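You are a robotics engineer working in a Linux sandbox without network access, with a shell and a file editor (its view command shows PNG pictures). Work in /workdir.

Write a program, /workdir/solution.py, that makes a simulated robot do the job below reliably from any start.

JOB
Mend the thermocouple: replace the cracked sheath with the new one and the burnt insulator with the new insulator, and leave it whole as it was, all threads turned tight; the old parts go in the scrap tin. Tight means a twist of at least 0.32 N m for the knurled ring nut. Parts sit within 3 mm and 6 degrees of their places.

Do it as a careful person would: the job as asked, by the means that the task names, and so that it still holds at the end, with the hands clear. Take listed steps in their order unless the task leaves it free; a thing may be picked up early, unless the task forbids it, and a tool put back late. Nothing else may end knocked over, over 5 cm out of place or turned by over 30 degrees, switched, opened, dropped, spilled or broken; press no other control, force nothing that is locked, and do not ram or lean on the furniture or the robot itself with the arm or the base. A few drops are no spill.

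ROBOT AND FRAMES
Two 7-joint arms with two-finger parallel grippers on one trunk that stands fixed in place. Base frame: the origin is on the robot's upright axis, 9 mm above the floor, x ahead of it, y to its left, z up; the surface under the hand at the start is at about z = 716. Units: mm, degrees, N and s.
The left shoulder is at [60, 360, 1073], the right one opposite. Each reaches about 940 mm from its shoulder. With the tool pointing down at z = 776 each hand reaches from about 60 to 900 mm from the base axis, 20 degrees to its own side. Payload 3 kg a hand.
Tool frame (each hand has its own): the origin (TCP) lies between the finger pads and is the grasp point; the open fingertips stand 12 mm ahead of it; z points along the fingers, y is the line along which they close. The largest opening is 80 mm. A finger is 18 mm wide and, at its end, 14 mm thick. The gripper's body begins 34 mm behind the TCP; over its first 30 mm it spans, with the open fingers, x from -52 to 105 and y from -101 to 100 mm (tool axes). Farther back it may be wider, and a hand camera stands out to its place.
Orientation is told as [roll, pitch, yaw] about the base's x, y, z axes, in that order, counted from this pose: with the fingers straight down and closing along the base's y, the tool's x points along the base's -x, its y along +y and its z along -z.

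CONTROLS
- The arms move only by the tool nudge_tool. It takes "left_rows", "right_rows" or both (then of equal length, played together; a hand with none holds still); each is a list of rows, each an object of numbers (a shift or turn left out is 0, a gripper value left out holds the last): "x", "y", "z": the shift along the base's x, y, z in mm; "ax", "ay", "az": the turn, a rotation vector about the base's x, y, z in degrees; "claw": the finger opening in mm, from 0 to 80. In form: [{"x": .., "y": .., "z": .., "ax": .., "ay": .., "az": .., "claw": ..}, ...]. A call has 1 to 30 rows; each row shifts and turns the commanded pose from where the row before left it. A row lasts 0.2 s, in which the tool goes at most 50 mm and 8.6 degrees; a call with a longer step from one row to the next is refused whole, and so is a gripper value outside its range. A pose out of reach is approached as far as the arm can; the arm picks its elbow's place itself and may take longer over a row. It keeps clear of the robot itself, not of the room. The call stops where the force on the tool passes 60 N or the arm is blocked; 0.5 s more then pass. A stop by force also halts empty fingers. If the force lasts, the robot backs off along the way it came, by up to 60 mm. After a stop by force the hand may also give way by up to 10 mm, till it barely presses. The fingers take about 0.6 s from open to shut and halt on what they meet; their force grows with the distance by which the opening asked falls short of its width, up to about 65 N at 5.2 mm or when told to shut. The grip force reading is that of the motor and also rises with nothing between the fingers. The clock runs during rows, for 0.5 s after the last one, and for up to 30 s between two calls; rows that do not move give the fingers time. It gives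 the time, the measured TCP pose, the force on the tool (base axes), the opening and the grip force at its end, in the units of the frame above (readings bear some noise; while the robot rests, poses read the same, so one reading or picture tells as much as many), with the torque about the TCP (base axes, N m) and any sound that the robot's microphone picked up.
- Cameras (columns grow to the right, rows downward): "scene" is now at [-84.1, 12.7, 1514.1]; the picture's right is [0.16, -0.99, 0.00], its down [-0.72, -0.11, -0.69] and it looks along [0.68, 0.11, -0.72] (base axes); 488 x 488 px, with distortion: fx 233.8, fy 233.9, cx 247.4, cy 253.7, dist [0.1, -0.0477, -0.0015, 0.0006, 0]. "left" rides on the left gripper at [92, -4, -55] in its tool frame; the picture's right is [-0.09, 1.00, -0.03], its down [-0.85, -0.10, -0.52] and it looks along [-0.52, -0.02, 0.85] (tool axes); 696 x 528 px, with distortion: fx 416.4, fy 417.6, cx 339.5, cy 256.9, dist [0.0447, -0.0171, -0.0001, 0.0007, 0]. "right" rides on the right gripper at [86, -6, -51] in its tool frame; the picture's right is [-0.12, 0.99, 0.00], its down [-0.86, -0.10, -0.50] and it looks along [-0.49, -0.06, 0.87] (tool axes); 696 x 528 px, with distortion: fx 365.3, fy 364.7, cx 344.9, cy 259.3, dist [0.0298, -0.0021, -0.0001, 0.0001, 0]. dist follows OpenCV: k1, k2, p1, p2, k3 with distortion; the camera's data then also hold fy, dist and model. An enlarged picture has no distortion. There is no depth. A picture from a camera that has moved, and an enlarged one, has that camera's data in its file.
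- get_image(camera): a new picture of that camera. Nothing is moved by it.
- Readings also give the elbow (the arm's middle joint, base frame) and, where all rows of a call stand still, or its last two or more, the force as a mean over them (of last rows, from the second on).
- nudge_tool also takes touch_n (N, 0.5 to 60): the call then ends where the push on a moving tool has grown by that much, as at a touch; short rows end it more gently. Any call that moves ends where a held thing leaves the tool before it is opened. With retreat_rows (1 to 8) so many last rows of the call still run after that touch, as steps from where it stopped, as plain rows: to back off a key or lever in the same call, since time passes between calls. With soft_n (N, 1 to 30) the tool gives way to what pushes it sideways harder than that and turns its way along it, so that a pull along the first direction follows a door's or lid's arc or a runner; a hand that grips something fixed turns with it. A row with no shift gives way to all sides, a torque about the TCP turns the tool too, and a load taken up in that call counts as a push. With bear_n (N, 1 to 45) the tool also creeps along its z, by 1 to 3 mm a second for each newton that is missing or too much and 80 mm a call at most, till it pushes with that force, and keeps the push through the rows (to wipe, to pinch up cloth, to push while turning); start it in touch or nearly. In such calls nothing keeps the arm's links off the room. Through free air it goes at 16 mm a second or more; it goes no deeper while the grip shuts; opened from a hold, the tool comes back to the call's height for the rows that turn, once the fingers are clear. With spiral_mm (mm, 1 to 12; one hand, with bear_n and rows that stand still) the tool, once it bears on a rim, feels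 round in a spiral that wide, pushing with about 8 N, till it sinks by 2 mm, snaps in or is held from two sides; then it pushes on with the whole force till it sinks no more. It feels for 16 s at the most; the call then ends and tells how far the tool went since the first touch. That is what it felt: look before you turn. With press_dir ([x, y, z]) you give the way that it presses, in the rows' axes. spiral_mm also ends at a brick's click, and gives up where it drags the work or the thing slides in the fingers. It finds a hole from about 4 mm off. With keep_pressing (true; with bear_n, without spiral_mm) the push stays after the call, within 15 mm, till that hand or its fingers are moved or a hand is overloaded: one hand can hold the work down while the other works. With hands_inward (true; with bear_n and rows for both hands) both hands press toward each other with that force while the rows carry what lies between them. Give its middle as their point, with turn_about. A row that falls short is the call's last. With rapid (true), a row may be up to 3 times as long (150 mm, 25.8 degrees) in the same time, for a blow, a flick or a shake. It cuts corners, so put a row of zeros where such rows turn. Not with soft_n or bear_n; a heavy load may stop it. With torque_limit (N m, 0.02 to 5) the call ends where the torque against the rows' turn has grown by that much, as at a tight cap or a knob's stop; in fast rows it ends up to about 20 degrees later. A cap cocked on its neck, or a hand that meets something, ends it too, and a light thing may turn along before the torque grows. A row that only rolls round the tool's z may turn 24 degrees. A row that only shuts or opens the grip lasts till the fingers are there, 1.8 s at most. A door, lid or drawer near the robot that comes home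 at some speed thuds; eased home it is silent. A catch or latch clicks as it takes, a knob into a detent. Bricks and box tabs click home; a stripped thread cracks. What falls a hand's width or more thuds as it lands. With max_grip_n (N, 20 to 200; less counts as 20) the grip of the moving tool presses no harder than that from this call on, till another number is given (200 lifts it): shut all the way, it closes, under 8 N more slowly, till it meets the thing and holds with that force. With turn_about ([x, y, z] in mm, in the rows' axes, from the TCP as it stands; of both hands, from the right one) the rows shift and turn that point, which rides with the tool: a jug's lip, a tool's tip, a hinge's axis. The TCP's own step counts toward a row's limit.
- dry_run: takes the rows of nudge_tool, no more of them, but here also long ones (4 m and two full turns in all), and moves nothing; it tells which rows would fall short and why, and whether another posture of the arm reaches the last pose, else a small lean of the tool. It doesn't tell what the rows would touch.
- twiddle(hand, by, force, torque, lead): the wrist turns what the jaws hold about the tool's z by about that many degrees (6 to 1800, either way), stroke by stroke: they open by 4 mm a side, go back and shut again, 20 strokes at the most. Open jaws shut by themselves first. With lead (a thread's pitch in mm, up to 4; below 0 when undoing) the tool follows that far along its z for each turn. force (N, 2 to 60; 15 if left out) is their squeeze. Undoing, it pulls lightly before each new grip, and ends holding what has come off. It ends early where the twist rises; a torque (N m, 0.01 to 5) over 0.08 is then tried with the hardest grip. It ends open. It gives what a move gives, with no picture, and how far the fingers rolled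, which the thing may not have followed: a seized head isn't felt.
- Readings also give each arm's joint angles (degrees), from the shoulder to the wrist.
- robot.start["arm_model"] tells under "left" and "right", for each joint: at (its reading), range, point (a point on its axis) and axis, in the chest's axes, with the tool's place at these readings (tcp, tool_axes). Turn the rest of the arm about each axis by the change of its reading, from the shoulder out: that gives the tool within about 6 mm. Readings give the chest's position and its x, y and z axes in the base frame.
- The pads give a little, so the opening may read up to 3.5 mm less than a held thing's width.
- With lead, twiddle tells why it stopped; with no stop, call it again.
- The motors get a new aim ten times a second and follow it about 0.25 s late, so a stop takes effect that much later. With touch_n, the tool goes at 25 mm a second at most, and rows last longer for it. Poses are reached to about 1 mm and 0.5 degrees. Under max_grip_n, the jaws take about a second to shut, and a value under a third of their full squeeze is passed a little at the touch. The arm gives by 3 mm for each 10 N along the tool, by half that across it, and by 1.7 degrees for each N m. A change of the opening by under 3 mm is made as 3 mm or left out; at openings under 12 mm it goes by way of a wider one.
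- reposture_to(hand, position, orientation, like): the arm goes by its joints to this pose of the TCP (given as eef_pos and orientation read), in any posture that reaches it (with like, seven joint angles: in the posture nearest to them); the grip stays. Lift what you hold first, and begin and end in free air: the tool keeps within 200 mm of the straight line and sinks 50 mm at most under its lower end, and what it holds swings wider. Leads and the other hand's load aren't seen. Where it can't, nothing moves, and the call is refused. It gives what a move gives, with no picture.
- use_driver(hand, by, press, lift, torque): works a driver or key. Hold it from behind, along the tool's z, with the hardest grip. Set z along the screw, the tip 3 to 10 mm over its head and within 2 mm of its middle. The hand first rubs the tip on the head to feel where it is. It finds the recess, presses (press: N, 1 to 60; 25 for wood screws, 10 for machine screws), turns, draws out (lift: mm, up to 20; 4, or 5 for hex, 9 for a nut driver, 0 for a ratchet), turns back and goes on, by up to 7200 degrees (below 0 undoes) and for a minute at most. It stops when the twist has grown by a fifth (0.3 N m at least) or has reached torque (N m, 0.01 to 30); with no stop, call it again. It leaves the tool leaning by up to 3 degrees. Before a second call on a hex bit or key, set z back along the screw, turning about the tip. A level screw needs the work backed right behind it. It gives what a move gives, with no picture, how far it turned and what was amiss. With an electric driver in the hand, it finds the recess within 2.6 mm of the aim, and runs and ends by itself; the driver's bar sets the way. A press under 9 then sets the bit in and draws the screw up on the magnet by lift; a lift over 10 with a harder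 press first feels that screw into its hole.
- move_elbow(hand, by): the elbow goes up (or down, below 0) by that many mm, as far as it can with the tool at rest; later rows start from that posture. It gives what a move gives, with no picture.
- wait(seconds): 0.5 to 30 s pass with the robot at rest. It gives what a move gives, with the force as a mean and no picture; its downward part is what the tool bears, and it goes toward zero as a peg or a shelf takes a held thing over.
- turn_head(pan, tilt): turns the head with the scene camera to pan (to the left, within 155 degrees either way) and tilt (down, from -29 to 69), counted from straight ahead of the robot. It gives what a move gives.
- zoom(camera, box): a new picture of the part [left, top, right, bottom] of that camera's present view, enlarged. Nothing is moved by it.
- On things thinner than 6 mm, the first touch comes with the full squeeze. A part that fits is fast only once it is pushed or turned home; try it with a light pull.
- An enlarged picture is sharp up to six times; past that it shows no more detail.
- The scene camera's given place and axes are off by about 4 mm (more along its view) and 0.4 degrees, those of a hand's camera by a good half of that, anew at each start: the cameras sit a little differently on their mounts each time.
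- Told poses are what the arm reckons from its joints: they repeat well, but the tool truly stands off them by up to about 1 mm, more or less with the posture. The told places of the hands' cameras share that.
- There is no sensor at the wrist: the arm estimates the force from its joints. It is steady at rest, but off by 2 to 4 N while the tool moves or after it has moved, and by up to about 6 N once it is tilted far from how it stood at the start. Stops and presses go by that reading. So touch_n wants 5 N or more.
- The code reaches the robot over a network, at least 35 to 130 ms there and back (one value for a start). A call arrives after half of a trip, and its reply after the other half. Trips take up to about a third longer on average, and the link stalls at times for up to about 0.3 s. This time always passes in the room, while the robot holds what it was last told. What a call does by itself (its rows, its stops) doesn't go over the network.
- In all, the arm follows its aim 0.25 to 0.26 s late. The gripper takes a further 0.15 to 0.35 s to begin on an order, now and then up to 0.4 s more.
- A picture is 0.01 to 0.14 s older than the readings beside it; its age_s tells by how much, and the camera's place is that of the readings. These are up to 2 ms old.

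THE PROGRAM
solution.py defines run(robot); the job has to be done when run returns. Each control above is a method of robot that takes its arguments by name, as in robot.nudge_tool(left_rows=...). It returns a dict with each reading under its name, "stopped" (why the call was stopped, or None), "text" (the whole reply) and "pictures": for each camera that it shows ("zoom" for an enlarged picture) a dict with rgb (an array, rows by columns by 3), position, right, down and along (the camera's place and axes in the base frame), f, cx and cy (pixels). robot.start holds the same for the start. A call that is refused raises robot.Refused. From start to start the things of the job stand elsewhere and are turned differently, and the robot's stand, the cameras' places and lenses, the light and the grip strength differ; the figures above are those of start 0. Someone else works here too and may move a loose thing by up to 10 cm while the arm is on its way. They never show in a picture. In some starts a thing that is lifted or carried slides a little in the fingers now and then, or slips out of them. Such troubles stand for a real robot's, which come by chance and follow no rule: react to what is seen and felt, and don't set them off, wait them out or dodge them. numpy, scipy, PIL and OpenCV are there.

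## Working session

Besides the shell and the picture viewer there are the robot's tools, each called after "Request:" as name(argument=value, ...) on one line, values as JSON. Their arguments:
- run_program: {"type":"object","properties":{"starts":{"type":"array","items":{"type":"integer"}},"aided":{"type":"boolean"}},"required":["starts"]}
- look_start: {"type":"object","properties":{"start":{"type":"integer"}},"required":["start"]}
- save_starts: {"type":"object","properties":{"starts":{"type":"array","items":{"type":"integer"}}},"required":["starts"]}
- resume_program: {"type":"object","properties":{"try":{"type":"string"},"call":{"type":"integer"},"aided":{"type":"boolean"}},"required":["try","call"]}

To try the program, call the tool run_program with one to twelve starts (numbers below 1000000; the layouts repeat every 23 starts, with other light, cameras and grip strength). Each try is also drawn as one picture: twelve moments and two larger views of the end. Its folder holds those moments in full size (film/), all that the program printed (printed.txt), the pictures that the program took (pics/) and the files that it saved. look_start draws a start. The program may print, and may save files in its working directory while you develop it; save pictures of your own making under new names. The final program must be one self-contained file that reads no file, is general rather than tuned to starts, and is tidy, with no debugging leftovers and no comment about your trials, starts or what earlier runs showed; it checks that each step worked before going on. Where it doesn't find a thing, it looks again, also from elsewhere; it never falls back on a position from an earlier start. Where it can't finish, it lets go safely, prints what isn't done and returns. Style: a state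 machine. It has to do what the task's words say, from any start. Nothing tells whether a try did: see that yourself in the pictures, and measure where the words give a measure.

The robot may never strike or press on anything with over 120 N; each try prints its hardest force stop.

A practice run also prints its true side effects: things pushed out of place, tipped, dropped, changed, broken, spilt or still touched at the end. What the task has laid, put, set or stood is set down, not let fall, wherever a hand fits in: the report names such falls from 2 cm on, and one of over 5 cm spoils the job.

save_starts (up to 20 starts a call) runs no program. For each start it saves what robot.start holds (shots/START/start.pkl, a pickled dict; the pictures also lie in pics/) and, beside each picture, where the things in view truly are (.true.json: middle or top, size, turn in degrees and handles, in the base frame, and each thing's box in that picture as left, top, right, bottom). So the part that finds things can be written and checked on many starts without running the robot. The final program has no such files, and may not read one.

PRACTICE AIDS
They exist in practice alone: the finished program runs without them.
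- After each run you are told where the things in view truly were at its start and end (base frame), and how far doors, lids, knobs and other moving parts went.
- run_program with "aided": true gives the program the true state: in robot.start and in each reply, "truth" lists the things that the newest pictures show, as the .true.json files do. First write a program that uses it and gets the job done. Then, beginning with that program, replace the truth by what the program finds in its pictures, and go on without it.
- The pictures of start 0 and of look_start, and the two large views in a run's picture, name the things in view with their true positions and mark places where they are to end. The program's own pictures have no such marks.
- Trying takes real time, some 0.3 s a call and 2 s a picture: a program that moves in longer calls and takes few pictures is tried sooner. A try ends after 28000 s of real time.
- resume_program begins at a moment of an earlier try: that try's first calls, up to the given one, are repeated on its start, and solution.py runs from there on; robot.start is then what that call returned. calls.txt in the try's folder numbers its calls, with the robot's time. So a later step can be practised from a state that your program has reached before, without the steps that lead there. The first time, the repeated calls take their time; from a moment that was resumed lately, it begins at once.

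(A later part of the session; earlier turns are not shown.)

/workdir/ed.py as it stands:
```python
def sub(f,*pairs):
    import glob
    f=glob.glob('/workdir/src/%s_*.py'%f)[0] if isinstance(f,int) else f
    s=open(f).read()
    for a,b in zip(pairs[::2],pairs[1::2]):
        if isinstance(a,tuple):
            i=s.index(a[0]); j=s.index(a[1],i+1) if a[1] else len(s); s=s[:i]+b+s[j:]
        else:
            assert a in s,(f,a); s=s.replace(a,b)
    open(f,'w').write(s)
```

```bash
cd /workdir && cat src/8_worker.py
```

```text
# ----------------------------------------------------------------------------- handling

BENCH_HEIGHT = 720.0  # roughly; the cameras measure it
SURVEY_HEIGHT = 1110.0
FROM_THE_FRONT, FROM_ABOVE = attitude(180, [-15, 30])


class Worker:
    """The two hands at the bench: looks at parts, takes them, sets them down and mounts them."""

    def __init__(self, robot):
        self.hands = [Hand(robot, side) for side in SIDES]
        self.bench = None

    def planner(self, part=None):
        return Planner(self.bench, self.hands, part)

    def nearest_hand(self, point):
        return min(self.hands, key=lambda hand: np.linalg.norm(hand.chain.shoulder - point))

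    # Getting about

    def bring(self, hand, stance, over=0.0, gap=None):
        """Brings a hand to a stance, or so far over it, with the other hand out of the way."""
        for other in self.hands:
            if other is not hand:
                self.park(other)
        self.go(hand, stance.pad + over * UP, stance.tool, stance.q, gap)

    def go(self, hand, pad, tool, q=None, gap=None):
        hand.is_parked = False
        if q is None:
            q = hand.chain.postures(pad[None], tool[None])[0][0]
        route = self.planner(hand.load).route(hand, pad, tool, q) if self.bench else []
        hand.travel(route + [(pad, tool)])
        hand.raise_elbow()
        if gap is not None and abs(gap - hand.gap()) > 2:
            hand.set_gap(gap)

    def park(self, hand):
        if not hand.is_parked:
            out = -hand.chain.inward
            self.go(hand, np.array([390, 550 * out, SURVEY_HEIGHT]), attitude(180 + 30 * out, 0))
            hand.is_parked = True

    # Looking

    def sweep(self, ahead=570.0, lean=5.0):
        """Wide views of the whole bench, three from each hand."""
        views = []
        for hand, other in (self.hands[::-1], self.hands):
            self.park(other)
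            for aside in (480, 280, 80) if hand.is_parked else (80, 280, 480):
                pad = np.array([ahead, -hand.chain.inward * aside, SURVEY_HEIGHT])
                self.go(hand, pad, attitude(180, lean), gap=80)
                views.append(hand.camera.look())
        return views

    def look(self, hand, point, span, distance, part=None, **attitudes):
        """Goes to see a point, which may be a part's, and returns an enlarged view of it."""
        stance = self.planner(part or hand.load).viewpoint(hand, point, distance, **attitudes)
        if not np.isfinite(stance.cost):
            raise Setback(f"the {hand.side} hand finds nowhere to look from")
        self.bring(hand, stance, gap=None if hand.load else 60)
        view = hand.camera.look_at(point, span)
        return view.without(hand.load_at(hand.pose())) if hand.load else view

    def sight_thermocouple(self, hand, like, without=None):
        """The thermocouple as this hand sees it in about that attitude, and the view."""
        body = self.bench.thermocouple(without)
        view = self.look(hand, body.foot + 85 * UP, 170, 190, like=like)
        return align(body, view, 4), view

    def sight_seat(self, hand, part, like):
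        """How far over its seat a part is on the thermocouple; infinite if it is not there."""
        head, view = self.sight_thermocouple(hand, like, without=part)
        seat = self.bench.seated(part).shifted(head.foot - self.bench.head.foot)
        sideways = unit(np.cross(UP, seat.foot - view.place()))
        seen, _ = search(seat.shifted(4 * UP), [view], [7 * UP, 2.4 * sideways], 0.6)
        seen = fit(seen, [view], freedom([2 * UP, sideways]), 1)
        return seen.foot[2] - seat.foot[2] if shows(view, seen, part.cue, 0.4) else np.inf

    def sight_tip(self, hand):
        """How far aside of its known place the hand sees what its load is to go over."""
        body = self.bench.thermocouple()
        if hand.load.shape is NUT:
            body = replace(body, shapes=(raised(SHEATH_TIP, -78),))
            body = body.shifted((SEAT + 78) * self.bench.scale * UP)
        view = hand.camera.look_at(body.middle, 50 + body.height)
        view = view.without(hand.load_at(hand.pose()))
        seen = align(body, view, 4.5)
        return at_height(seen.foot - body.foot, 0) * (match(seen, [view]) > 0.3)

    def sight_load(self, hand):
        """Measures how the part sits in the jaws now; it may have slid."""
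        expected, (x, y, z) = hand.load_at(hand.pose()), hand.pose()[1].T
        view = hand.camera.look_at(expected.middle, 50 + expected.height).including(expected)
        steady = align(expected, view, 2.5)
        if hand.load.shape is SHEATH:
            steady = fit(steady, [view], freedom(view.axes().T[:2], [0.5 * x, 0.5 * z]), 1)
        ways = {tilt: search(steady.changed(np.pad(tilt * y, 3)), [view], [12 * x, 12 * z], 0.9)
                for tilt in range(-15, 16, 5)}
        slid, _ = ways[max(ways, key=lambda tilt: ways[tilt][1] - abs(tilt) / 100)]
        slid = fit(slid, [view], freedom([x, y, z], [y]))
        if match(slid, [view]) > match(steady, [view]) + 0.12:
            steady = slid
        if not hand.grips(steady) or match(steady, [view]) < 0.25:
            raise Setback(f"the {hand.load.name} does not sit in the jaws as it was taken")
        hand.holds(hand.load, steady)

    def sight_loose(self, hand, part, like, reach=14.0, in_shade=False):
        """Measures where a loose part is, from a second side if need be."""
        body, ground, tried = part.body, self.bench.ground(), []
        spot = at_height(body.middle, pick(ground, cells(body.middle)))
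        for _ in range(2):
            view = self.look(hand, body.middle, 42 + 2 * reach + body.height, 215, part,
                             like=like, unlike=tried)
            for ways, within, least in (([body], 14, 0.56),
                                        (stances(part.shape, body.size, spot), reach, 0.48)):
                seen = max(locate(ways, [view], within, ground), key=lambda way: match(way, [view]))
                if shows(view, seen, part.cue, least) \
                        or in_shade and match(seen, [view]) > least - 0.1:
                    self.bench.note(part, seen)
                    return
            tried.append(hand.aim[1])
        part.where = Where.LOST
        raise Setback(f"the {part.name} is not where it was")

    def check_tin(self, part):
        """Sees that a part lies in the tin. It may have rolled, and shade hides its colour."""
        self.sight_loose(self.nearest_hand(part.body.foot), part, FROM_ABOVE, 45, in_shade=True)
        if part.where is not Where.SCRAPPED:
            raise Setback(f"the {part.name} is not in the tin")

    def find(self, part, views):
        """Has a close look at the places where wide views seem to show a lost part."""
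        for body in list(self.bench.candidates(part, Survey(views, self.bench.floor)))[:2]:
            self.bench.note(part, body)
            with contextlib.suppress(Setback):
                return self.sight_loose(self.nearest_hand(body.foot), part, FROM_THE_FRONT)

    # Handling

    def fetch(self, part, goals, grips=None, hands=None):
        """Takes a part in a grip that suits a goal; on the way it may be set down and regripped."""
        for _ in range(5):
            leg = self.planner(part).next_leg(goals, grips, hands)
            if part.where is not Where.MOUNTED:
                self.sight_loose(leg.hand, part, leg.take.tool)
                leg = self.planner(part).next_leg(goals, grips, hands)
            self.take(part, leg)
            self.lift(leg.hand)
            if leg.is_last:
                return leg
            self.set_down(leg.hand, leg.put)
        raise Setback(f"the {part.name} gets no nearer to its place")

    def take(self, part, leg):
        """Comes down round a part and shuts the jaws on it."""
        hand, stance = leg.hand, leg.take
        hand.grip, opening = leg.grip, leg.grip.opening(stance.body)
        under = self.bench.thermocouple() if part.where is Where.MOUNTED else stance.body
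        over = under.skin()[:, 2].max() + 25 - stance.pad[2]
        self.bring(hand, stance, over, gap=opening)
        if part.where is not Where.MOUNTED:
            view = hand.camera.look_at(part.body.middle, 40 + part.body.height)
            if view.sees(view.project(part.body.middle)) \
                    and not shows(view, align(part.body, view, 3), part.cue, 0.25):
                part.where = Where.LOST
                raise Setback(f"the {part.name} has moved")
        if not hand.feel(stance.pad, 8):
            if hand.aim[0][2] > stance.pad[2] + 3:
                raise Setback(f"the fingers met something on the way to the {part.name}")
            hand.shift(0.8 * UP)
        hand.set_gap(0)
        if not hand.grips(stance.body):
            hand.set_gap(opening)
            raise Setback(f"the jaws missed the {part.name}")
        hand.holds(part, stance.body)

    def lift(self, hand):
        """Draws the held part straight up, off the thermocouple if it is on it."""
        body, head = hand.load_at(hand.pose()), self.bench.thermocouple()
        on_it = np.linalg.norm((body.foot - head.foot)[:2]) < 10
        rise = head.foot[2] + head.height + 6 - body.foot[2] if on_it else 10.0
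        if not hand.feel(hand.aim[0] + rise * UP, 45) or not hand.grips(body):
            raise Setback(f"the {hand.load.name} did not come up")

    def pose_for(self, hand, goal):
        """The aim that brings the held part to a goal."""
        body, (pad, tool) = hand.load_at(hand.pose()), hand.aim
        sine = np.cross(body.axes[:, 2], goal.axes[:, 2])
        spin = turn(np.degrees(np.arcsin(sine @ tool[:, 1])) * tool[:, 1])
        point, place = (body.foot, goal.foot) if goal.tilt < 25 else (body.middle, goal.middle)
        return place + spin @ (pad - point), spin @ tool

    def set_down(self, hand, stance):
        """Lowers the held part until it rests, and lets go."""
        self.bring(hand, stance, 45)
        if not hand.grip.shoves:
            self.sight_load(hand)
        pad, tool = self.pose_for(hand, stance.body)
        hand.travel([(pad + 35 * UP, tool)])
        if hand.feel(pad + 8 * UP, 8):
            hand.feel(pad - 6 * UP, 6, step=1.5)
        if hand.aim[0][2] > pad[2] + 10 or not hand.grips(stance.body):
            raise Setback(f"the {hand.load.name} met something on its way down")
        self.release(hand)

    def release(self, hand):
        part, body = hand.load, hand.load_at(hand.pose())
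        hand.set_gap(grip_width(body, hand.grip) + JAW_ROOM)
        hand.load = None
        self.bench.note(part, at_rest(body))
        hand.shift(20 * UP, step=10)

    def put_aside(self, hand):
        """Sets the held part down on a free spot, upright if the grip allows it."""
        part, planner = hand.load, self.planner(hand.load)
        for poses in (self.bench.free_spots(part, 8), *(poses for _, poses in planner.stopovers())):
            stance = planner.stance(hand, poses, hand.grip)
            if np.isfinite(stance.cost):
                return self.set_down(hand, stance)
        raise Setback(f"there is no room for the {part.name}")

    def move_aside(self, part):
        leg = self.fetch(part, self.bench.free_spots(part, 5))
        self.set_down(leg.hand, leg.put)

    def scrap(self, part):
        """Lays a part into the tin, after a look at where the tin is now."""
        bench = self.bench
        leg = self.fetch(part, bench.room_in_tin(part))
        view = self.look(leg.hand, bench.tin.middle, 400, 300, like=leg.put.tool)
        tin = fit(search(bench.tin, [view], 8 * FLAT, 1.5)[0], [view], ON_BENCH)
        if match(tin, [view]) < 0.4:
            tin = Survey([leg.hand.camera.look()], bench.floor).tin(bench.top, None)
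        if not tin:
            raise Setback("the tin is not where it was")
        bench.note_tin(tin)
        stance = self.planner(part).stance(leg.hand, bench.room_in_tin(part), leg.grip)
        if not np.isfinite(stance.cost):
            raise Setback(f"the {part.name} cannot be laid into the tin in this grip")
        self.set_down(leg.hand, stance)
        self.check_tin(part)

    def thread_on(self, hand, stance):
        """Lowers the held part over the thermocouple till it rests; how far over its seat?"""
        part, head = hand.load, self.bench.thermocouple()
        seat = self.bench.seated(part)
        over = head.foot[2] + head.height - seat.foot[2]
        self.bring(hand, stance, over + 26)
        self.sight_load(hand)
        pad, tool = self.pose_for(hand, seat)
        hand.travel([(pad + (over + 9) * UP, tool)])
        entry = pad + self.sight_tip(hand)
        hand.home_in(entry + (over + (-9 if part.shape is NUT else 4)) * UP)
        for _ in range(3):
            if hand.feel(at_height(hand.aim[0], pad[2] + 22), 10) or hand.feel_round() < 2:
                break
        if hand.aim[0][2] < pad[2] + 23:
            if part.shape is NUT and hand.aim[0][2] > pad[2] + 15:
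                hand.feel(pad + 14 * UP, 10, step=2)
            hand.feel(at_height(hand.aim[0], pad[2] - 4), 7, step=2)
        if not hand.grips(seat):
            raise Setback(f"the {part.name} left the jaws")
        return hand.aim[0][2] - pad[2]

    def put_on(self, hand, stance, slack):
        """Threads the held part on until it gets within some slack of its seat."""
        for _ in range(3):
            if self.thread_on(hand, stance) < slack:
                return
            self.lift(hand)
        raise Setback(f"the {hand.load.name} does not go down to its seat")

    def mount(self, part):
        """Puts an insulator or the sheath onto its seat, and sees that it is there."""
        best_lean, most_lean = (15, 45) if part.shape is SHEATH else (30, 65)
        grips = [grip for grip in grips_for(part.shape, best_lean) if -30 < grip.lean < most_lean]
        leg = self.fetch(part, [self.bench.seated(part)], grips)
        self.put_on(leg.hand, leg.put, 8)
        self.release(leg.hand)
        self.check_seat(part, leg.hand, leg.put.tool)
        if part.where is not Where.MOUNTED:
            raise Setback(f"the {part.name} is not on its seat")

    def check_seat(self, part, hand=None, like=FROM_THE_FRONT):
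        """Looks whether a part is on the thermocouple, from a second side if need be."""
        hand = hand or self.nearest_hand(self.bench.head.foot)
        part.where = Where.MOUNTED
        for tool in (like, attitude(180 - 70 * hand.chain.inward, -15)):
            rise = self.sight_seat(hand, part, tool)
            if np.isfinite(rise):
                part.body = self.bench.seated(part).shifted(rise * UP)
                return
        part.where = Where.LOST

    def still_holds(self, hand):
        """Shuts the jaws anew to learn whether the load is in them; if not, they open."""
        if hand.load:
            on_head = np.linalg.norm((hand.aim[0] - self.bench.head.foot)[:2]) < 20
            if hand.set_gap(0) < 8 or on_head and not hand.grips(hand.load.body):
                hand.load.where, hand.load = Where.LOST, None
                hand.set_gap(max(hand.gap(), 16) + JAW_ROOM)
        return hand.load is not None

    def empty_hand(self, hand):
        """Sets down what a hand holds; by touch alone if it can't be seen how the part sits."""
        hand.travel([])
        for step in (self.lift, self.put_aside):
            with contextlib.suppress(Setback):
                if self.still_holds(hand):
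                    step(hand)
        if self.still_holds(hand):
            part = hand.load
            hand.feel(at_height(hand.aim[0], self.bench.floor), 6, step=3)
            self.release(hand)
            part.where = Where.LOST


class Thread:
    """Turns the ring nut stroke by stroke, following its thread."""
    PITCH = 1.0
    FULL_TWIST = 0.65  # N m; well over what counts as tight, as the reading is rough
    LEAST_TWIST = 0.48  # for pads that slip before that, once the nut is past where it was

    def __init__(self, arc, nut):
        self.hand, self.nut, self.foot = arc.hand, nut, nut.body.foot.copy()
        self.is_gripped = True
        self.first = bearing(arc.take.tool[:, 0])
        self.last = self.first + (bearing(arc.put.tool[:, 0]) - self.first) % 360

    def heading(self, tool):
        return self.first + wrap(bearing(tool[:, 0]) - self.first)

    def let_go(self):
        self.hand.load, self.nut.where, self.is_gripped = None, Where.MOUNTED, False
        self.nut.body = standing([NUT], self.foot, self.nut.body.size)
        self.hand.set_gap(grip_width(self.nut.body) + 10)
        if not self.hand.aim_is_sure:
            self.hand.travel([])

    def regrip(self, heading):
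        """Opens the jaws, goes round the nut to a heading, and shuts them again."""
        hand, body = self.hand, self.nut.body
        pose = self.foot + (body.height - NUT_GRIP.depth) * UP, attitude(heading, NUT_GRIP.lean)
        self.let_go()
        self.is_gripped = True
        hand.travel([pose])
        hand.raise_elbow()
        hand.set_gap(0)
        if not hand.grips(body):
            raise Setback("the jaws missed the nut")
        self.centre()

    def centre(self):
        """The nut draws the shut jaws to its true axis; the next grips are aimed there."""
        (pad, tool), across = self.hand.pose(), self.hand.aim[1][:, 1]
        self.foot += 0.6 * ((pad - self.foot) @ across) * at_height(across, 0)

    def stroke(self, heading, swing=8.0, **options):
        """Turns the nut to a heading of the hand. Returns the angle, and why it ended early."""
        hand, (pad, tool) = self.hand, self.hand.aim
        start = self.heading(tool)
        angles = np.linspace(0, heading - start, int(abs(heading - start) / (0.95 * swing)) + 2)[1:]
        poses = [(self.foot + turn(a * UP) @ (pad - self.foot) + self.PITCH * a / 360 * UP,
                  turn(a * UP) @ tool) for a in angles]
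        stopped = hand.play(hand.rows_through(poses), **options)
        turned = self.heading(hand.pose()[1]) - start
        self.foot[2] += self.PITCH * turned / 360
        self.centre()
        return turned, stopped

    def comes_off(self):
        """Tries the nut with a light pull."""
        hand = self.hand
        (pad, tool), before = hand.aim, hand.pose()[0][2]
        hand.play(hand.rows_through([(pad + 4 * UP, tool)], step=2))
        rise = hand.pose()[0][2] - before
        if rise > 3 and hand.grips(self.nut.body):
            hand.holds(self.nut, replace(self.nut.body, foot=self.foot + rise * UP))
            self.is_gripped = False
            return True
        hand.play(hand.rows_through([(pad, tool)]))
        return False
```

```bash
cd /workdir && cat src/9_job.py
```

```text
# ----------------------------------------------------------------------------- the job

class State(Enum):
    SURVEY = "finding the thermocouple, the tin and the things round them"
    FIND_PARTS = "finding the new parts"
    CLEAR_WAY = "making room for the hand round the nut"
    UNDO_NUT = "taking the ring nut off"
    SCRAP_SHEATH = "putting the cracked sheath into the tin"
    READ_STACK = "finding the burnt insulator"
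    UNSTACK = "taking off the insulators above the burnt one"
    SCRAP_INSULATOR = "putting the burnt insulator into the tin"
    RESTACK = "threading on the new insulator and those above it"
    FIT_SHEATH = "putting on the new sheath"
    FIT_NUT = "putting the ring nut back"
    TIGHTEN = "turning the ring nut tight"
    VERIFY = "checking the work"
    RECOVER = "taking stock after a setback"
    DONE = "done"
    GIVE_UP = "giving up"


class Job:
    """The state machine. Each state has the method of its name, which returns the next state."""
    SETBACKS_PER_STATE = 7

    def __init__(self, robot):
        self.robot, self.worker = robot, Worker(robot)
        self.state = self.interrupted = State.SURVEY
        self.setbacks = collections.Counter()
        self.nut = Part("ring nut", NUT, brass, Where.MOUNTED, seat=NUT_HOME)
        self.old_sheath = Part("cracked sheath", SHEATH, brown, Where.MOUNTED)
        self.new_sheath = Part("new sheath", SHEATH, white, Where.LOST)
        self.new_insulator = Part("new insulator", INSULATOR, white, Where.LOST)
        self.stack = [Part("sound insulator", INSULATOR, white, Where.MOUNTED,
                           seat=SEAT + k * INSULATOR.height) for k in range(3)]
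        self.burnt, self.above_burnt = None, []
        self.wide_views, self.thread = [], None
        self.undone = 0.0  # how far the nut is turned back from where it was

    @property
    def bench(self):
        return self.worker.bench

    @property
    def is_threaded(self):
        """Whether a hand is at the nut while the nut is on its thread."""
        return self.thread is not None and self.thread.is_gripped

    def run(self):
        while self.state not in (State.DONE, State.GIVE_UP):
            try:
                self.state = getattr(self, self.state.name.lower())()
            except (Setback, self.robot.Refused) as trouble:
                print(f"Setback while {self.state.value}: {trouble}")
                if self.state is not State.RECOVER:
                    self.interrupted = self.state
                self.setbacks[self.interrupted] += 1
                hopeless = self.setbacks[self.interrupted] > self.SETBACKS_PER_STATE
                self.state = State.GIVE_UP if hopeless else State.RECOVER
        self.finish()

    def survey(self):
        worker, tries = self.worker, self.setbacks[State.SURVEY]
        views = worker.sweep(ahead=570 + 60 * ((tries + 1) % 3 - 1))
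        head = Survey(views, BENCH_HEIGHT).thermocouple()
        if not head:
            raise Setback("the thermocouple is not to be seen")
        survey = Survey(views, head.foot[2])
        worker.bench = Bench(head, survey.bench_top(head.foot), survey.leaflet())
        mounted = [*self.stack, self.old_sheath, self.nut]
        self.bench.parts = [*mounted, self.new_sheath, self.new_insulator]
        head = calibrate(head, self.views_round(head, views))
        survey = Survey(views, head.foot[2])
        bench = self.bench
        bench.head, bench.plate = replace(head, shapes=bench.head.shapes), survey.plate(head)
        self.find_furniture(views)
        for part in mounted:
            part.body = bench.seated(part)
        self.wide_views = views
        return State.FIND_PARTS

    def views_round(self, head, wide_views):
        """Close views of the thermocouple by both hands; the nearer also adds wide views."""
        far, near = sorted(self.worker.hands,
                           key=lambda hand: -np.linalg.norm(hand.chain.shoulder - head.foot))
        views = []
        for hand, count in ((far, 2), (near, 4)):
            tools = []
            with contextlib.suppress(Setback):
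                for _ in range(count):
                    views.append(self.worker.look(hand, head.middle, 180, 260,
                                                  like=FROM_THE_FRONT, unlike=tools))
                    tools.append(hand.aim[1])
                    if hand is near and len(tools) > 1:
                        wide_views.append(hand.camera.look())
        return views

    def find_parts(self):
        self.find_lost(self.wide_views)
        self.wide_views.clear()
        return State.CLEAR_WAY

    def find_lost(self, views):
        """Finds every part whose place is unknown, with other views if these don't show it.
        An old part that stays hidden does not hold up the mending; it is sought at the end."""
        can_wait = () if self.interrupted is State.VERIFY else (self.old_sheath, self.burnt)
        for part in self.bench.parts:
            if part.where is Where.LOST:
                self.worker.find(part, views)
            for ahead, lean in ((650, -10), (600, 25)):
                if part.where is Where.LOST:
                    self.worker.find(part, self.worker.sweep(ahead, lean))
            if part.where is Where.LOST and part not in can_wait:
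                raise Setback(f"the {part.name} is not to be seen")

    def clear_way(self):
        """Moves a new part aside if it would cramp the hand that turns the nut."""
        worker, nut = self.worker, self.bench.seated(self.nut)
        for part in (self.new_sheath, self.new_insulator):
            is_near = np.linalg.norm((part.body.middle - nut.foot)[:2]) < 170
            if is_near and self.setbacks[self.state] < 2:
                cramped, free = worker.planner().stroke(nut), worker.planner(part).stroke(nut)
                if cramped.cost > free.cost + 3:
                    worker.move_aside(part)
        return State.UNDO_NUT

    def arc(self):
        nut = self.nut.body if self.nut.where is Where.MOUNTED else self.bench.seated(self.nut)
        arc = self.worker.planner().stroke(nut)
        if not np.isfinite(arc.cost):
            raise Setback("no hand has room to turn the nut")
        return arc

    def undo_nut(self):
        if self.nut.where is Where.MOUNTED:
            arc = self.arc()
            self.worker.take(self.nut, arc)
            thread = self.thread = Thread(arc, self.nut)
            while True:
                turned, stopped = thread.stroke(thread.last)
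                self.undone += turned
                if stopped or self.undone > 360 * (12 + 2 * self.setbacks[self.state]):
                    thread.let_go()
                    raise Setback("the nut does not come undone")
                if self.undone > 360 * 4 and thread.comes_off():
                    break
                thread.regrip(thread.first)
            self.worker.lift(arc.hand)
            self.worker.put_aside(arc.hand)
        return State.FIT_NUT if self.new_sheath.where is Where.MOUNTED else State.SCRAP_SHEATH

    def scrap_sheath(self):
        if self.old_sheath.where in (Where.MOUNTED, Where.LOOSE):
            self.worker.scrap(self.old_sheath)
        return State.READ_STACK

    def read_stack(self):
        """The burnt insulator is the dark one of the three."""
        hand = self.worker.nearest_hand(self.bench.head.foot)
        heading = bearing(hand.chain.shoulder - self.bench.head.foot)
        heading += 30 * self.setbacks[self.state]
        head, view = self.worker.sight_thermocouple(hand, attitude(heading, -15))
        facing = level(bearing(view.place() - head.foot) + np.arange(-40, 41, 10))
        flank = INSULATOR.radius * facing + np.arange(6, 17, 2)[:, None, None] * UP
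        flanks = (view.project(head.world(flank + part.seat * UP)) for part in self.stack)
        tones = np.array([np.median(pick(view.tone, pixels)) for pixels in flanks])
        if np.sort(tones)[1] - tones.min() < 0.3:
            raise Setback("no insulator is clearly the burnt one")
        self.burnt, *self.above_burnt = self.stack[tones.argmin():]
        self.burnt.name, self.burnt.cue = "burnt insulator", black
        self.new_insulator.seat = self.burnt.seat
        return State.UNSTACK

    def unstack(self):
        for part in reversed(self.above_burnt):
            if part.where is Where.MOUNTED:
                self.worker.move_aside(part)
        return State.SCRAP_INSULATOR

    def scrap_insulator(self):
        if self.burnt.where in (Where.MOUNTED, Where.LOOSE):
            self.worker.scrap(self.burnt)
        return State.RESTACK

    def restack(self):
        for part in (self.new_insulator, *self.above_burnt):
            if part.where is not Where.MOUNTED:
                self.worker.mount(part)
        return State.FIT_SHEATH

    def fit_sheath(self):
        if self.new_sheath.where is not Where.MOUNTED:
            self.worker.mount(self.new_sheath)
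        return State.FIT_NUT

    def fit_nut(self):
        arc = self.arc()
        if self.nut.where is Where.MOUNTED:
            self.worker.take(self.nut, replace(arc, take=arc.put))
        else:
            self.worker.fetch(self.nut, [arc.put.body], [NUT_GRIP], [arc.hand])
            self.worker.put_on(arc.hand, arc.put, 12)
            arc.hand.holds(self.nut, arc.hand.load_at(arc.hand.pose()))
        self.thread = Thread(arc, self.nut)
        return State.TIGHTEN

    def tighten(self):
        """Turns the nut down. It is tight once a slow stroke meets the twist at once."""
        thread, is_seated = self.thread, False
        while self.undone > -360 * 3:
            end, swing = (thread.last - 30, 2.0) if is_seated else (thread.first, 8.0)
            twist = Thread.FULL_TWIST if self.undone > -180 else Thread.LEAST_TWIST
            turned, stopped = thread.stroke(end, swing, torque_limit=twist)
            self.undone += turned
            if is_seated and stopped and turned > -6:
                thread.let_go()
                return State.VERIFY
            is_seated = bool(stopped)
            thread.regrip(thread.last)
        raise Setback("the nut does not get tight")

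    def verify(self):
        """The nut must be all the way down, and the old parts must be seen in the tin."""
        worker = self.worker
        worker.check_seat(self.nut, self.thread.hand)
        if self.nut.where is not Where.MOUNTED:
            raise Setback("the nut is not to be seen on the thermocouple")
        if self.nut.body.foot[2] > self.bench.seated(self.nut).foot[2] + 2.5:
            self.state = State.UNDO_NUT
            raise Setback("the nut has bound before it was home")
        self.find_furniture(worker.sweep())
        for part in (self.old_sheath, self.burnt):
            if part.where is Where.LOST:
                raise Setback(f"the {part.name} is missing")
            if part.where is Where.SCRAPPED:
                worker.check_tin(part)
            else:
                worker.scrap(part)
        return State.DONE

    def find_furniture(self, views):
        """Finds the tin and the peg board; once found, they may still be moved."""
        bench, survey = self.bench, Survey(views, self.bench.floor)
        tin = survey.tin(bench.top, bench.tin)
        if not tin:
            raise Setback("the tin is not to be seen")
        bench.note_tin(tin)
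        bench.board = survey.board(bench.scale, bench.top, bench.board)

    def recover(self):
        """Frees the hands and looks where things are; then the interrupted step begins anew."""
        if self.interrupted is State.SURVEY:
            return State.SURVEY
        if self.is_threaded:
            self.thread.let_go()
        for hand in self.worker.hands:
            self.worker.empty_hand(hand)
        taken = [(part.shape, part.seat) for part in self.bench.parts
                 if part.where is Where.MOUNTED]
        for part in self.bench.parts:
            if part.where is Where.LOST and (part.shape, part.seat) not in taken:
                self.worker.check_seat(part)
        views = self.worker.sweep()
        self.find_furniture(views)
        self.find_lost(views)
        return State.FIT_NUT if self.interrupted is State.TIGHTEN else self.interrupted

    def finish(self):
        with contextlib.suppress(Setback, self.robot.Refused):
            if self.is_threaded:
                self.thread.let_go()
        for step in (self.worker.empty_hand, self.worker.park):
            for hand in self.worker.hands:
                with contextlib.suppress(Setback, self.robot.Refused):
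                    step(hand)
        steps = list(State)
        if self.state is State.GIVE_UP:
            left = steps[steps.index(self.interrupted):steps.index(State.RECOVER)]
            print("Not done: " + "; ".join(step.value for step in left) + ".")
        else:
            print("The thermocouple is mended, and the old parts are in the scrap tin.")


def run(robot):
    Job(robot).run()
```

```bash
cd /workdir && cat > e.py <<'E'
from ed import sub
sub(7, "9 + abs(skew) / 10, skew)", "9 + (skew / 12) ** 2, skew)")
E
python e.py && python build.py && awk 'length>100' solution.py | head; cat src/1_geometry.py src/2_arm.py src/3_camera.py
```

```text
"""Mends a thermocouple: new sheath, new insulator, old parts into the scrap tin.

The job is a state machine (class Job, at the end). Before it come its tools: the arms'
kinematics and motion, the cameras, an outline fitter for turned parts, a survey of the
bench, and a planner that chooses hand and grip for each move of a part.

Lengths are in mm, angles in degrees, places in the base frame. A hand's pose is the middle
of its pads, a heading and a lean: the fingers lean from straight down toward the heading,
and the hand's camera is on the side that the heading points to.
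"""
import collections
import contextlib
import copy
import functools
import itertools
from dataclasses import dataclass, replace
from enum import Enum, auto

import cv2
import numpy as np
from scipy.spatial.transform import Rotation

UP = np.array([0.0, 0.0, 1.0])
SIDES = ("left", "right")


class Setback(Exception):
    """A step did not work out; the job takes stock and tries again."""


# ----------------------------------------------------------------------------- geometry

def unit(v):
    return v / np.maximum(np.linalg.norm(v, axis=-1, keepdims=True), 1e-9)


def wrap(angle):
    return (angle + 180.0) % 360.0 - 180.0


def bearing(v):
    return float(np.degrees(np.arctan2(v[1], v[0])))


def level(heading):
    """The level unit vector(s) at a heading."""
    a = np.radians(heading)
    return np.stack([np.cos(a), np.sin(a), np.zeros_like(a)], axis=-1)


def at_height(point, z):
    return np.array([point[0], point[1], z], float)


def turn(rotation_vector):
    return Rotation.from_rotvec(rotation_vector, degrees=True).as_matrix()


def turn_between(start, end):
    return Rotation.from_matrix(end @ np.swapaxes(start, -1, -2)).as_rotvec(degrees=True)


def attitude(heading, lean):
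    """The tool's axes (as columns) at a heading and a lean; the jaws always close level."""
    heading, lean = np.broadcast_arrays(np.asarray(heading, float), np.radians(lean))
    ahead, sin, cos = level(heading), np.sin(lean)[..., None], np.cos(lean)[..., None]
    x, z = cos * ahead + sin * UP, sin * ahead - cos * UP
    return np.stack([x, np.cross(z, x), z], axis=-1)


def box_surface(low, high, step):
    """Points that cover the faces of a box."""
    ticks = [np.linspace(a, b, int(np.ceil((b - a) / step)) + 1) for a, b in zip(low, high)]
    grid = np.stack(np.meshgrid(*ticks), axis=-1).reshape(-1, 3)
    return grid[(np.isclose(grid, low) | np.isclose(grid, high)).any(axis=1)]


# ----------------------------------------------------------------------------- arms

PAD_AHEAD = 3.5  # from the TCP to the middle of the pads
TOOL_DOWN = np.diag([-1.0, 1.0, -1.0])
AT_ORIGIN = np.zeros(3), np.eye(3)

# The hand as boxes in tool axes, from the middle of the pads. A finger's y counts from its pad.
FINGER_BOXES = [((-9, 0, -9), (9, 14, 7.5)), ((-10, 8, -18), (10, 20, -9)),
                ((-11, 11, -38), (11, 26, -18))]
HAND_BOXES = [((-18, -101, -104), (18, 101, -38.5)), ((-52, -20, -86), (-29, 20, -49.5)),
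              ((-31, -88, -140), (31, 88, -115))]
WRIST_RADIUS, WRIST_SPAN = 44.0, (-170, -115)
CAMERA_OUTLINE = [(32, -94), (80, -72), (77, -65.5), (97, -52.5), (112, -72.5), (92, -85.5)]


@functools.lru_cache(maxsize=8)
def hand_points(*gaps):
    """Points on the hand's skin, in tool axes, with the fingers at each of the gaps."""
    finger = np.vstack([box_surface(*box, 5) + [0, gap / 2, 0]
                        for box in FINGER_BOXES for gap in gaps])
    body = [box_surface(*box, step) for box, step in zip(HAND_BOXES, (8.5, 7, 10))]
    wrist = box_surface((-1, -1, 0), (1, 1, 1), 0.2)
    across = wrist[:, :2] / np.maximum(np.linalg.norm(wrist[:, :2], axis=1, keepdims=True), 1)
    along = np.interp(wrist[:, 2], (0, 1), WRIST_SPAN)
    body.append(np.column_stack([WRIST_RADIUS * across, along]))
    rim = np.vstack([np.linspace(a, b, 6) for a, b in zip(CAMERA_OUTLINE, CAMERA_OUTLINE[1:])])
    camera = [np.insert(rim, 1, y, axis=1) for y in np.linspace(-13, 13, 5)]
    return np.vstack([finger, finger * [1, -1, 1], *body, *camera]).astype(np.float32)


class Chain:
    """An arm's kinematics, for many postures (rows of joint angles) at once."""

    def __init__(self, start, side):
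        model, chest = start["arm_model"][side], np.array(start["chest position"])
        self.rest = np.array(model["at"])
        self.low, self.high = np.array(model["range"]).T
        self.points = np.array(model["point"]) + chest
        self.axes = unit(np.array(model["axis"]))
        self.tool = np.array(model["tool_axes"]).T
        self.pad = np.array(model["tcp"]) + chest + PAD_AHEAD * self.tool[:, 2]
        self.shoulder = self.points[0]
        self.inward = -1.0 if side == "left" else 1.0

    def forward(self, q):
        """The pads' place, the tool's axes, and each joint's point and axis."""
        rot, shift = np.tile(np.eye(3), (len(q), 1, 1)), np.zeros((len(q), 3))
        points, axes = [], []
        for point, axis, angle in zip(self.points, self.axes, np.radians(q - self.rest).T):
            points.append(rot @ point + shift)
            axes.append(rot @ axis)
            k, angle = np.cross(np.eye(3), axis), angle[:, None, None]
            rot = rot @ (np.eye(3) + np.sin(angle) * k + (1 - np.cos(angle)) * (k @ k))
            shift = points[-1] - rot @ point
        return rot @ self.pad + shift, rot @ self.tool, np.stack(points, 1), np.stack(axes, 1)

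    def solve(self, pad, tool, q, steps=5):
        """The postures near q that reach the poses, and which of them really do."""
        for step in range(steps + 1):
            at, axes_now, points, axes = self.forward(q)
            error = np.hstack([(pad - at) / 300, np.radians(turn_between(axes_now, tool))])
            reached = np.linalg.norm(error, axis=1) < 3e-3
            if step == steps or reached.all():
                return q, reached
            jt = np.concatenate([np.cross(axes, at[:, None] - points) / 300, axes], axis=2)
            normal = np.swapaxes(jt, 1, 2) @ jt + 1e-3 * np.eye(6)
            change = np.degrees(jt @ np.linalg.solve(normal, error[..., None]))[..., 0]
            change *= 25 / np.maximum(np.abs(change).max(axis=1, keepdims=True), 25)
            q = np.clip(q + change, self.low + 3, self.high - 3)

    def strain(self, q):
        """How awkward postures are: near a joint's end, stretched, or with a straight wrist."""
        room = np.minimum(q - self.low, self.high - q)
        return ((np.maximum(25 - room, 0) / 12) ** 2).sum(axis=1) + (q[:, 2] / 60) ** 2 \
            + (np.maximum(55 - q[:, 3], 0) / 14) ** 2 + np.maximum(15 - q[:, 5], 0) / 15

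    def postures(self, pad, tool):
        """The easiest elbow-up posture for each pose, and its strain (inf: out of reach)."""
        wrists = list(itertools.product((0, 90, -90), (-160, -70, 20, 100)))
        seeds = np.tile([[0.0, 50, 0, 90, a, 35, b] for a, b in wrists], (len(pad), 1))
        pad, tool = np.repeat(pad, len(wrists), axis=0), np.repeat(tool, len(wrists), axis=0)
        out = pad - self.shoulder
        seeds[:, 0] = np.degrees(np.arctan2(out[:, 1], out[:, 0])) * self.axes[0, 2]
        q, reached = self.solve(pad, tool, seeds, steps=14)
        strain = np.where(reached, self.strain(q), np.inf).reshape(-1, len(wrists))
        best = strain.argmin(axis=1)
        return q[np.arange(len(best)) * len(wrists) + best], strain.min(axis=1)

    def may_reach(self, pad, tool):
        """A quick test that no pose within reach fails."""
        return np.linalg.norm(pad - 210 * tool[:, 2] - self.shoulder) < 810

    def wrist_skin(self, q):
        """Points on the undersides of four balls that hold the forearm and the wrist."""
        pad, tool, points, axes = self.forward(q)
        elbow, wrist, bulge = points[:, 3], points[:, 4], 70 * self.inward * axes[:, 5]
        forearm = 0.75 * wrist + 0.25 * elbow
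        balls = np.stack([pad - 210 * tool[..., 2], wrist, wrist + bulge, forearm + bulge], axis=1)
        ring = level(np.arange(0.0, 360, 30))
        bowl = 60 * unit(np.vstack([ring, ring - UP, ring - 2.5 * UP, -UP]))
        return (balls[:, :, None] + bowl).reshape(len(q), -1, 3)


class Hand:
    """Moves one hand, and keeps track of the pose that it was last told."""

    def __init__(self, robot, side):
        self.robot, self.side = robot, side
        self.reply = robot.start
        self.chain = Chain(robot.start, side)
        self.camera = Camera(self, robot.start["pictures"][side])
        self.aim = self.pose()
        self.aim_is_sure = True
        self.load = self.load_pose = self.grip = None
        self.is_parked = False

    def read(self, name):
        return np.array(self.reply[f"{self.side}_{name}"], float)

    def pose(self):
        """The measured place of the pads, and the tool's axes."""
        tool = Rotation.from_euler("xyz", self.read("orientation"), degrees=True).as_matrix()
        tool = tool @ TOOL_DOWN
        return self.read("eef_pos") + PAD_AHEAD * tool[:, 2], tool

    def gap(self):
        return float(self.read("finger_gap"))

    def posture(self):
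        return self.read("joint angles")

    def holds(self, part, body):
        """Notes that the hand has this part, and where the part is now."""
        self.load, self.load_pose = part, self.pose()
        part.where, part.body = Where.HELD, body

    def grips(self, body):
        """Whether the jaws stand as they do on that body."""
        return grip_width(body) - 4.0 < self.gap() < grip_width(body, self.grip) + 1.5

    def load_at(self, pose):
        return self.load.body.carried(self.load_pose, pose)

    def skin(self, *gaps):
        """Points on the hand and on what it holds, in tool axes."""
        points = hand_points(self.gap(), *gaps)
        if self.load:
            points = np.vstack([points, self.load_at(AT_ORIGIN).skin()[::5]])
        return points.astype(np.float32)

    def rows_through(self, poses, step=45.0):
        """Rows from the aim through the poses, in tenths as the robot takes them."""
        rows = []
        for pad, tool in poses:
            count = int(np.ceil(max(np.linalg.norm(pad - self.aim[0]) / step,
                                    np.linalg.norm(turn_between(self.aim[1], tool)) / 8, 1)))
            for left in range(count, 0, -1):
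                at, axes = self.aim
                spin = np.round(turn_between(axes, tool) / left, 1)
                swung = PAD_AHEAD * (turn(spin) @ axes - axes)[:, 2]
                shift = np.round((pad - at) / left - swung, 1)
                self.aim = at + shift + swung, turn(spin) @ axes
                rows.append(dict(zip(("x", "y", "z", "ax", "ay", "az"),
                                     map(float, (*shift, *spin)))))
        return rows

    def play(self, rows, **options):
        """Plays rows. Returns why they were stopped, or None."""
        for first in range(0, len(rows), 30):
            self.reply = self.robot.nudge_tool(**{f"{self.side}_rows": rows[first:first + 30]},
                                               **options)
            if self.reply["stopped"]:
                self.aim, self.aim_is_sure = self.pose(), False
                break
        return self.reply["stopped"]

    def travel(self, poses, gap=None, step=45.0):
        """Goes through free air and comes to rest."""
        rows = self.rows_through(poses, step) + [{}]
        if gap is not None:
            rows[0]["claw"] = float(gap)
        stopped = self.play(rows)
        if stopped:
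            raise Setback(f"the {self.side} hand was {stopped}")
        (at, axes), (pad, tool) = self.pose(), self.aim
        miss = np.linalg.norm(at - pad) if poses else 0.0
        if not self.aim_is_sure or miss > 1.5 or np.linalg.norm(turn_between(axes, tool)) > 1:
            self.aim, self.aim_is_sure = (at, axes), True
        if miss > 12:
            raise Setback(f"the {self.side} hand fell {miss:.0f} mm short")

    def home_in(self, pad):
        """Goes to a place nearby, and makes up for what the reading then lacks."""
        self.shift(pad - self.pose()[0])
        if np.linalg.norm(pad - self.pose()[0]) > 0.4:
            self.shift(pad - self.pose()[0])

    def feel(self, pad, force, step=5.0):
        """Goes to a place unless it meets something first. True if it got there."""
        start, tool = self.aim
        stopped = self.play(self.rows_through([(pad, tool)], step), touch_n=force)
        way = unit(pad - start)
        short = (pad - self.pose()[0]) @ way
        if stopped:
            self.aim = pad - short * way, tool
        elif short > 1.8:
            self.shift((0.5 - short) * way)
        return not stopped and short <= 1.8

    def feel_round(self):
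        """Presses down lightly and circles until a hole is found. Returns how far it sank."""
        before = self.pose()[0][2]
        self.play([{}] * 3, bear_n=8, spiral_mm=4.5, press_dir=[0, 0, -1])
        self.aim_is_sure = False
        self.travel([])
        return before - self.pose()[0][2]

    def shift(self, by, step=45.0):
        self.travel([(self.aim[0] + by, self.aim[1])], step=step)

    def set_gap(self, gap):
        self.play([{"claw": float(gap)}])
        return self.gap()

    def raise_elbow(self):
        """The elbow sags as the arm moves to and fro, which would straighten the wrist."""
        if abs(self.posture()[2]) > 22:
            self.reply = self.robot.move_elbow(hand=self.side, by=120)


# ----------------------------------------------------------------------------- cameras

class Camera:
    """A hand's camera. Its slip (shift and turn in tool axes) corrects the told mounting."""

    def __init__(self, hand, picture):
        pad, tool = hand.pose()
        self.hand = hand
        self.place = tool.T @ (picture["position"] - pad)
        self.axes = tool.T @ np.column_stack([picture[k] for k in ("right", "down", "along")])
        self.f, self.centre = picture["f"], np.array([picture["cx"], picture["cy"]])
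        self.size = np.array(picture["rgb"].shape[1::-1])
        self.slip = np.zeros(6)

    def look(self):
        side = self.hand.side
        return View(self.hand.robot.get_image(camera=side)["pictures"][side], self)

    def look_at(self, point, span):
        """An enlarged view that spans so many mm round a point."""
        pad, tool = self.hand.pose()
        ray = self.axes.T @ (tool.T @ (point - pad) - self.place)
        zoom = np.clip(self.size[1] * ray[2] / (self.f * span), 1.0, 6.0)
        half = self.size / (2 * zoom)
        middle = np.clip(self.centre + self.f * ray[:2] / ray[2], half, self.size - half)
        box = [int(round(v)) for v in (*(middle - half), *(middle + half))]
        return View(self.hand.robot.zoom(camera=self.hand.side, box=box)["pictures"]["zoom"], self)

    def standpoint(self, point, tool, distance):
        """Where the pads are when the camera sees a point at that distance, past any load."""
        hand, slant = self.hand, np.radians(29)
        if hand.load:
            x, _, z = (hand.load_at(AT_ORIGIN).skin() - self.place).T
            slant = np.clip(np.arctan2(-x, z).min() - np.radians(12), np.radians(17), slant)
        sight = np.multiply.outer(distance, [-np.sin(slant), 0, np.cos(slant)])
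        return point - (tool @ (self.place + sight)[..., None])[..., 0]


class View:
    """A picture without distortion, and the pose that it was taken from."""

    def __init__(self, picture, camera):
        self.camera = camera
        self.pad, self.tool = camera.hand.pose()
        self.gap = camera.hand.gap()
        self.told_place = np.array(picture["position"], float)
        self.told_axes = np.column_stack([picture[k] for k in ("right", "down", "along")])
        self.f, self.centre = picture["f"], np.array([picture["cx"], picture["cy"]])
        self.rgb = np.ascontiguousarray(picture["rgb"])
        if picture.get("dist") is not None:
            ideal = np.array([[self.f, 0, picture["cx"]], [0, self.f, picture["cy"]], [0, 0, 1]])
            real = ideal.copy()
            real[1, 1] = picture["fy"]
            self.rgb = cv2.undistort(self.rgb, real, np.array(picture["dist"], float), None, ideal)
        self.tone = tone_of(self.rgb)
        self.open = self._past_fingers()

    def without(self, body):
        """The same view, with a body that is in the way left out."""
        return self._opened(self.open & ~self.around(body, 0.8))

    def including(self, body):
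        """The same view, with a body between the fingers not left out with them."""
        inner = cv2.erode(np.ones_like(self.open), np.ones((7, 7)), borderValue=0)
        return self._opened(self.open | self.around(body, 1.5) & inner)

    def _opened(self, mask):
        other = copy.copy(self)
        other.open = mask
        return other

    def around(self, body, margin):
        """A mask of a body and so many mm round it."""
        width = 2 * int(margin * self.pixels_per_mm(body.middle)) + 3
        return cv2.dilate(body.silhouette(self), np.ones((width, width)))

    def place(self):
        return self.told_place + self.tool @ self.camera.slip[:3]

    def axes(self):
        return turn(self.tool @ self.camera.slip[3:]) @ self.told_axes

    def project(self, points):
        local = (points - self.place()) @ self.axes()
        return self.centre + self.f * local[..., :2] / np.maximum(local[..., 2:], 1.0)

    def rays(self, pixels):
        flat = (pixels - self.centre) / self.f
        return unit(np.concatenate([flat, np.ones_like(flat[..., :1])], axis=-1) @ self.axes().T)

    def pixels_per_mm(self, point):
        return self.f / max((point - self.place()) @ self.told_axes[:, 2], 1.0)

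    def _past_fingers(self):
        """1 where the picture shows the room, 0 at its border and on the hand's own fingers."""
        mask = np.zeros(self.rgb.shape[:2], np.uint8)
        mask[self.rgb.max(axis=2) > 0] = 1
        mask = cv2.erode(cv2.morphologyEx(mask, cv2.MORPH_CLOSE, np.ones((3, 3))), np.ones((7, 7)),
                         borderValue=0)
        for (low, high), sign in itertools.product(FINGER_BOXES, (1, -1)):
            corners = box_surface(np.subtract(low, 2), np.add(high, [3, 6, 3]), 99)
            corners = (corners + [0, self.gap / 2, 0]) * [1, sign, 1]
            pixels = self.project(self.pad + corners @ self.tool.T)
            cv2.fillConvexPoly(mask, cv2.convexHull(pixels.astype(np.int32)), 0)
        return mask

    @functools.lru_cache(maxsize=6)
    def blurred(self, sigma):
        return cv2.GaussianBlur(self.tone, (0, 0), sigma)

    @functools.lru_cache(maxsize=9)
    def grain(self, sigma):
        """For each pixel, the direction of the edge there (as a doubled angle) and how clear."""
        return edge_grain(self.blurred(sigma), sigma) * self.open[..., None]

    def contrast(self):
        """The tone less that of its surroundings."""
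        small = cv2.resize(self.rgb, None, fx=1 / 6, fy=1 / 6, interpolation=cv2.INTER_AREA)
        small = cv2.medianBlur(small, 2 * int(min(self.f / 50, 40)) + 1)
        return self.tone - tone_of(cv2.resize(small, self.open.shape[::-1]))

    def sees(self, pixels):
        return pick(self.open, pixels) > 0


def tone_of(rgb):
    return np.log(rgb.astype(np.float32) + 20)


def blur_step(sigma):
    return round(0.7 * 1.2 ** max(round(np.log(sigma / 0.7) / np.log(1.2)), 0), 2)


def edge_grain(blurred, sigma):
    gx, gy = (cv2.Sobel(blurred, cv2.CV_32F, *d, scale=sigma / 8) for d in ((1, 0), (0, 1)))
    xx, yy, xy = ((a * b).sum(axis=2) for a, b in ((gx, gx), (gy, gy), (gx, gy)))
    return np.dstack([xx - yy, 2 * xy]) / (xx + yy + 0.05 ** 2)[..., None]


def pick(image, pixels):
    """The image's values at the nearest pixels; outside it, those of its border."""
    column = np.clip(pixels[..., 0] + 0.5, 0, image.shape[1] - 1).astype(np.int32)
    row = np.clip(pixels[..., 1] + 0.5, 0, image.shape[0] - 1).astype(np.int32)
    return image.reshape(-1, *image.shape[2:]).take(row * image.shape[1] + column, axis=0)


def sample(image, pixels):
    """The image's values between its pixels, for a two-dimensional array of places."""
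    return cv2.remap(image, pixels.astype(np.float32), None, cv2.INTER_LINEAR,
                     borderMode=cv2.BORDER_REPLICATE)
```

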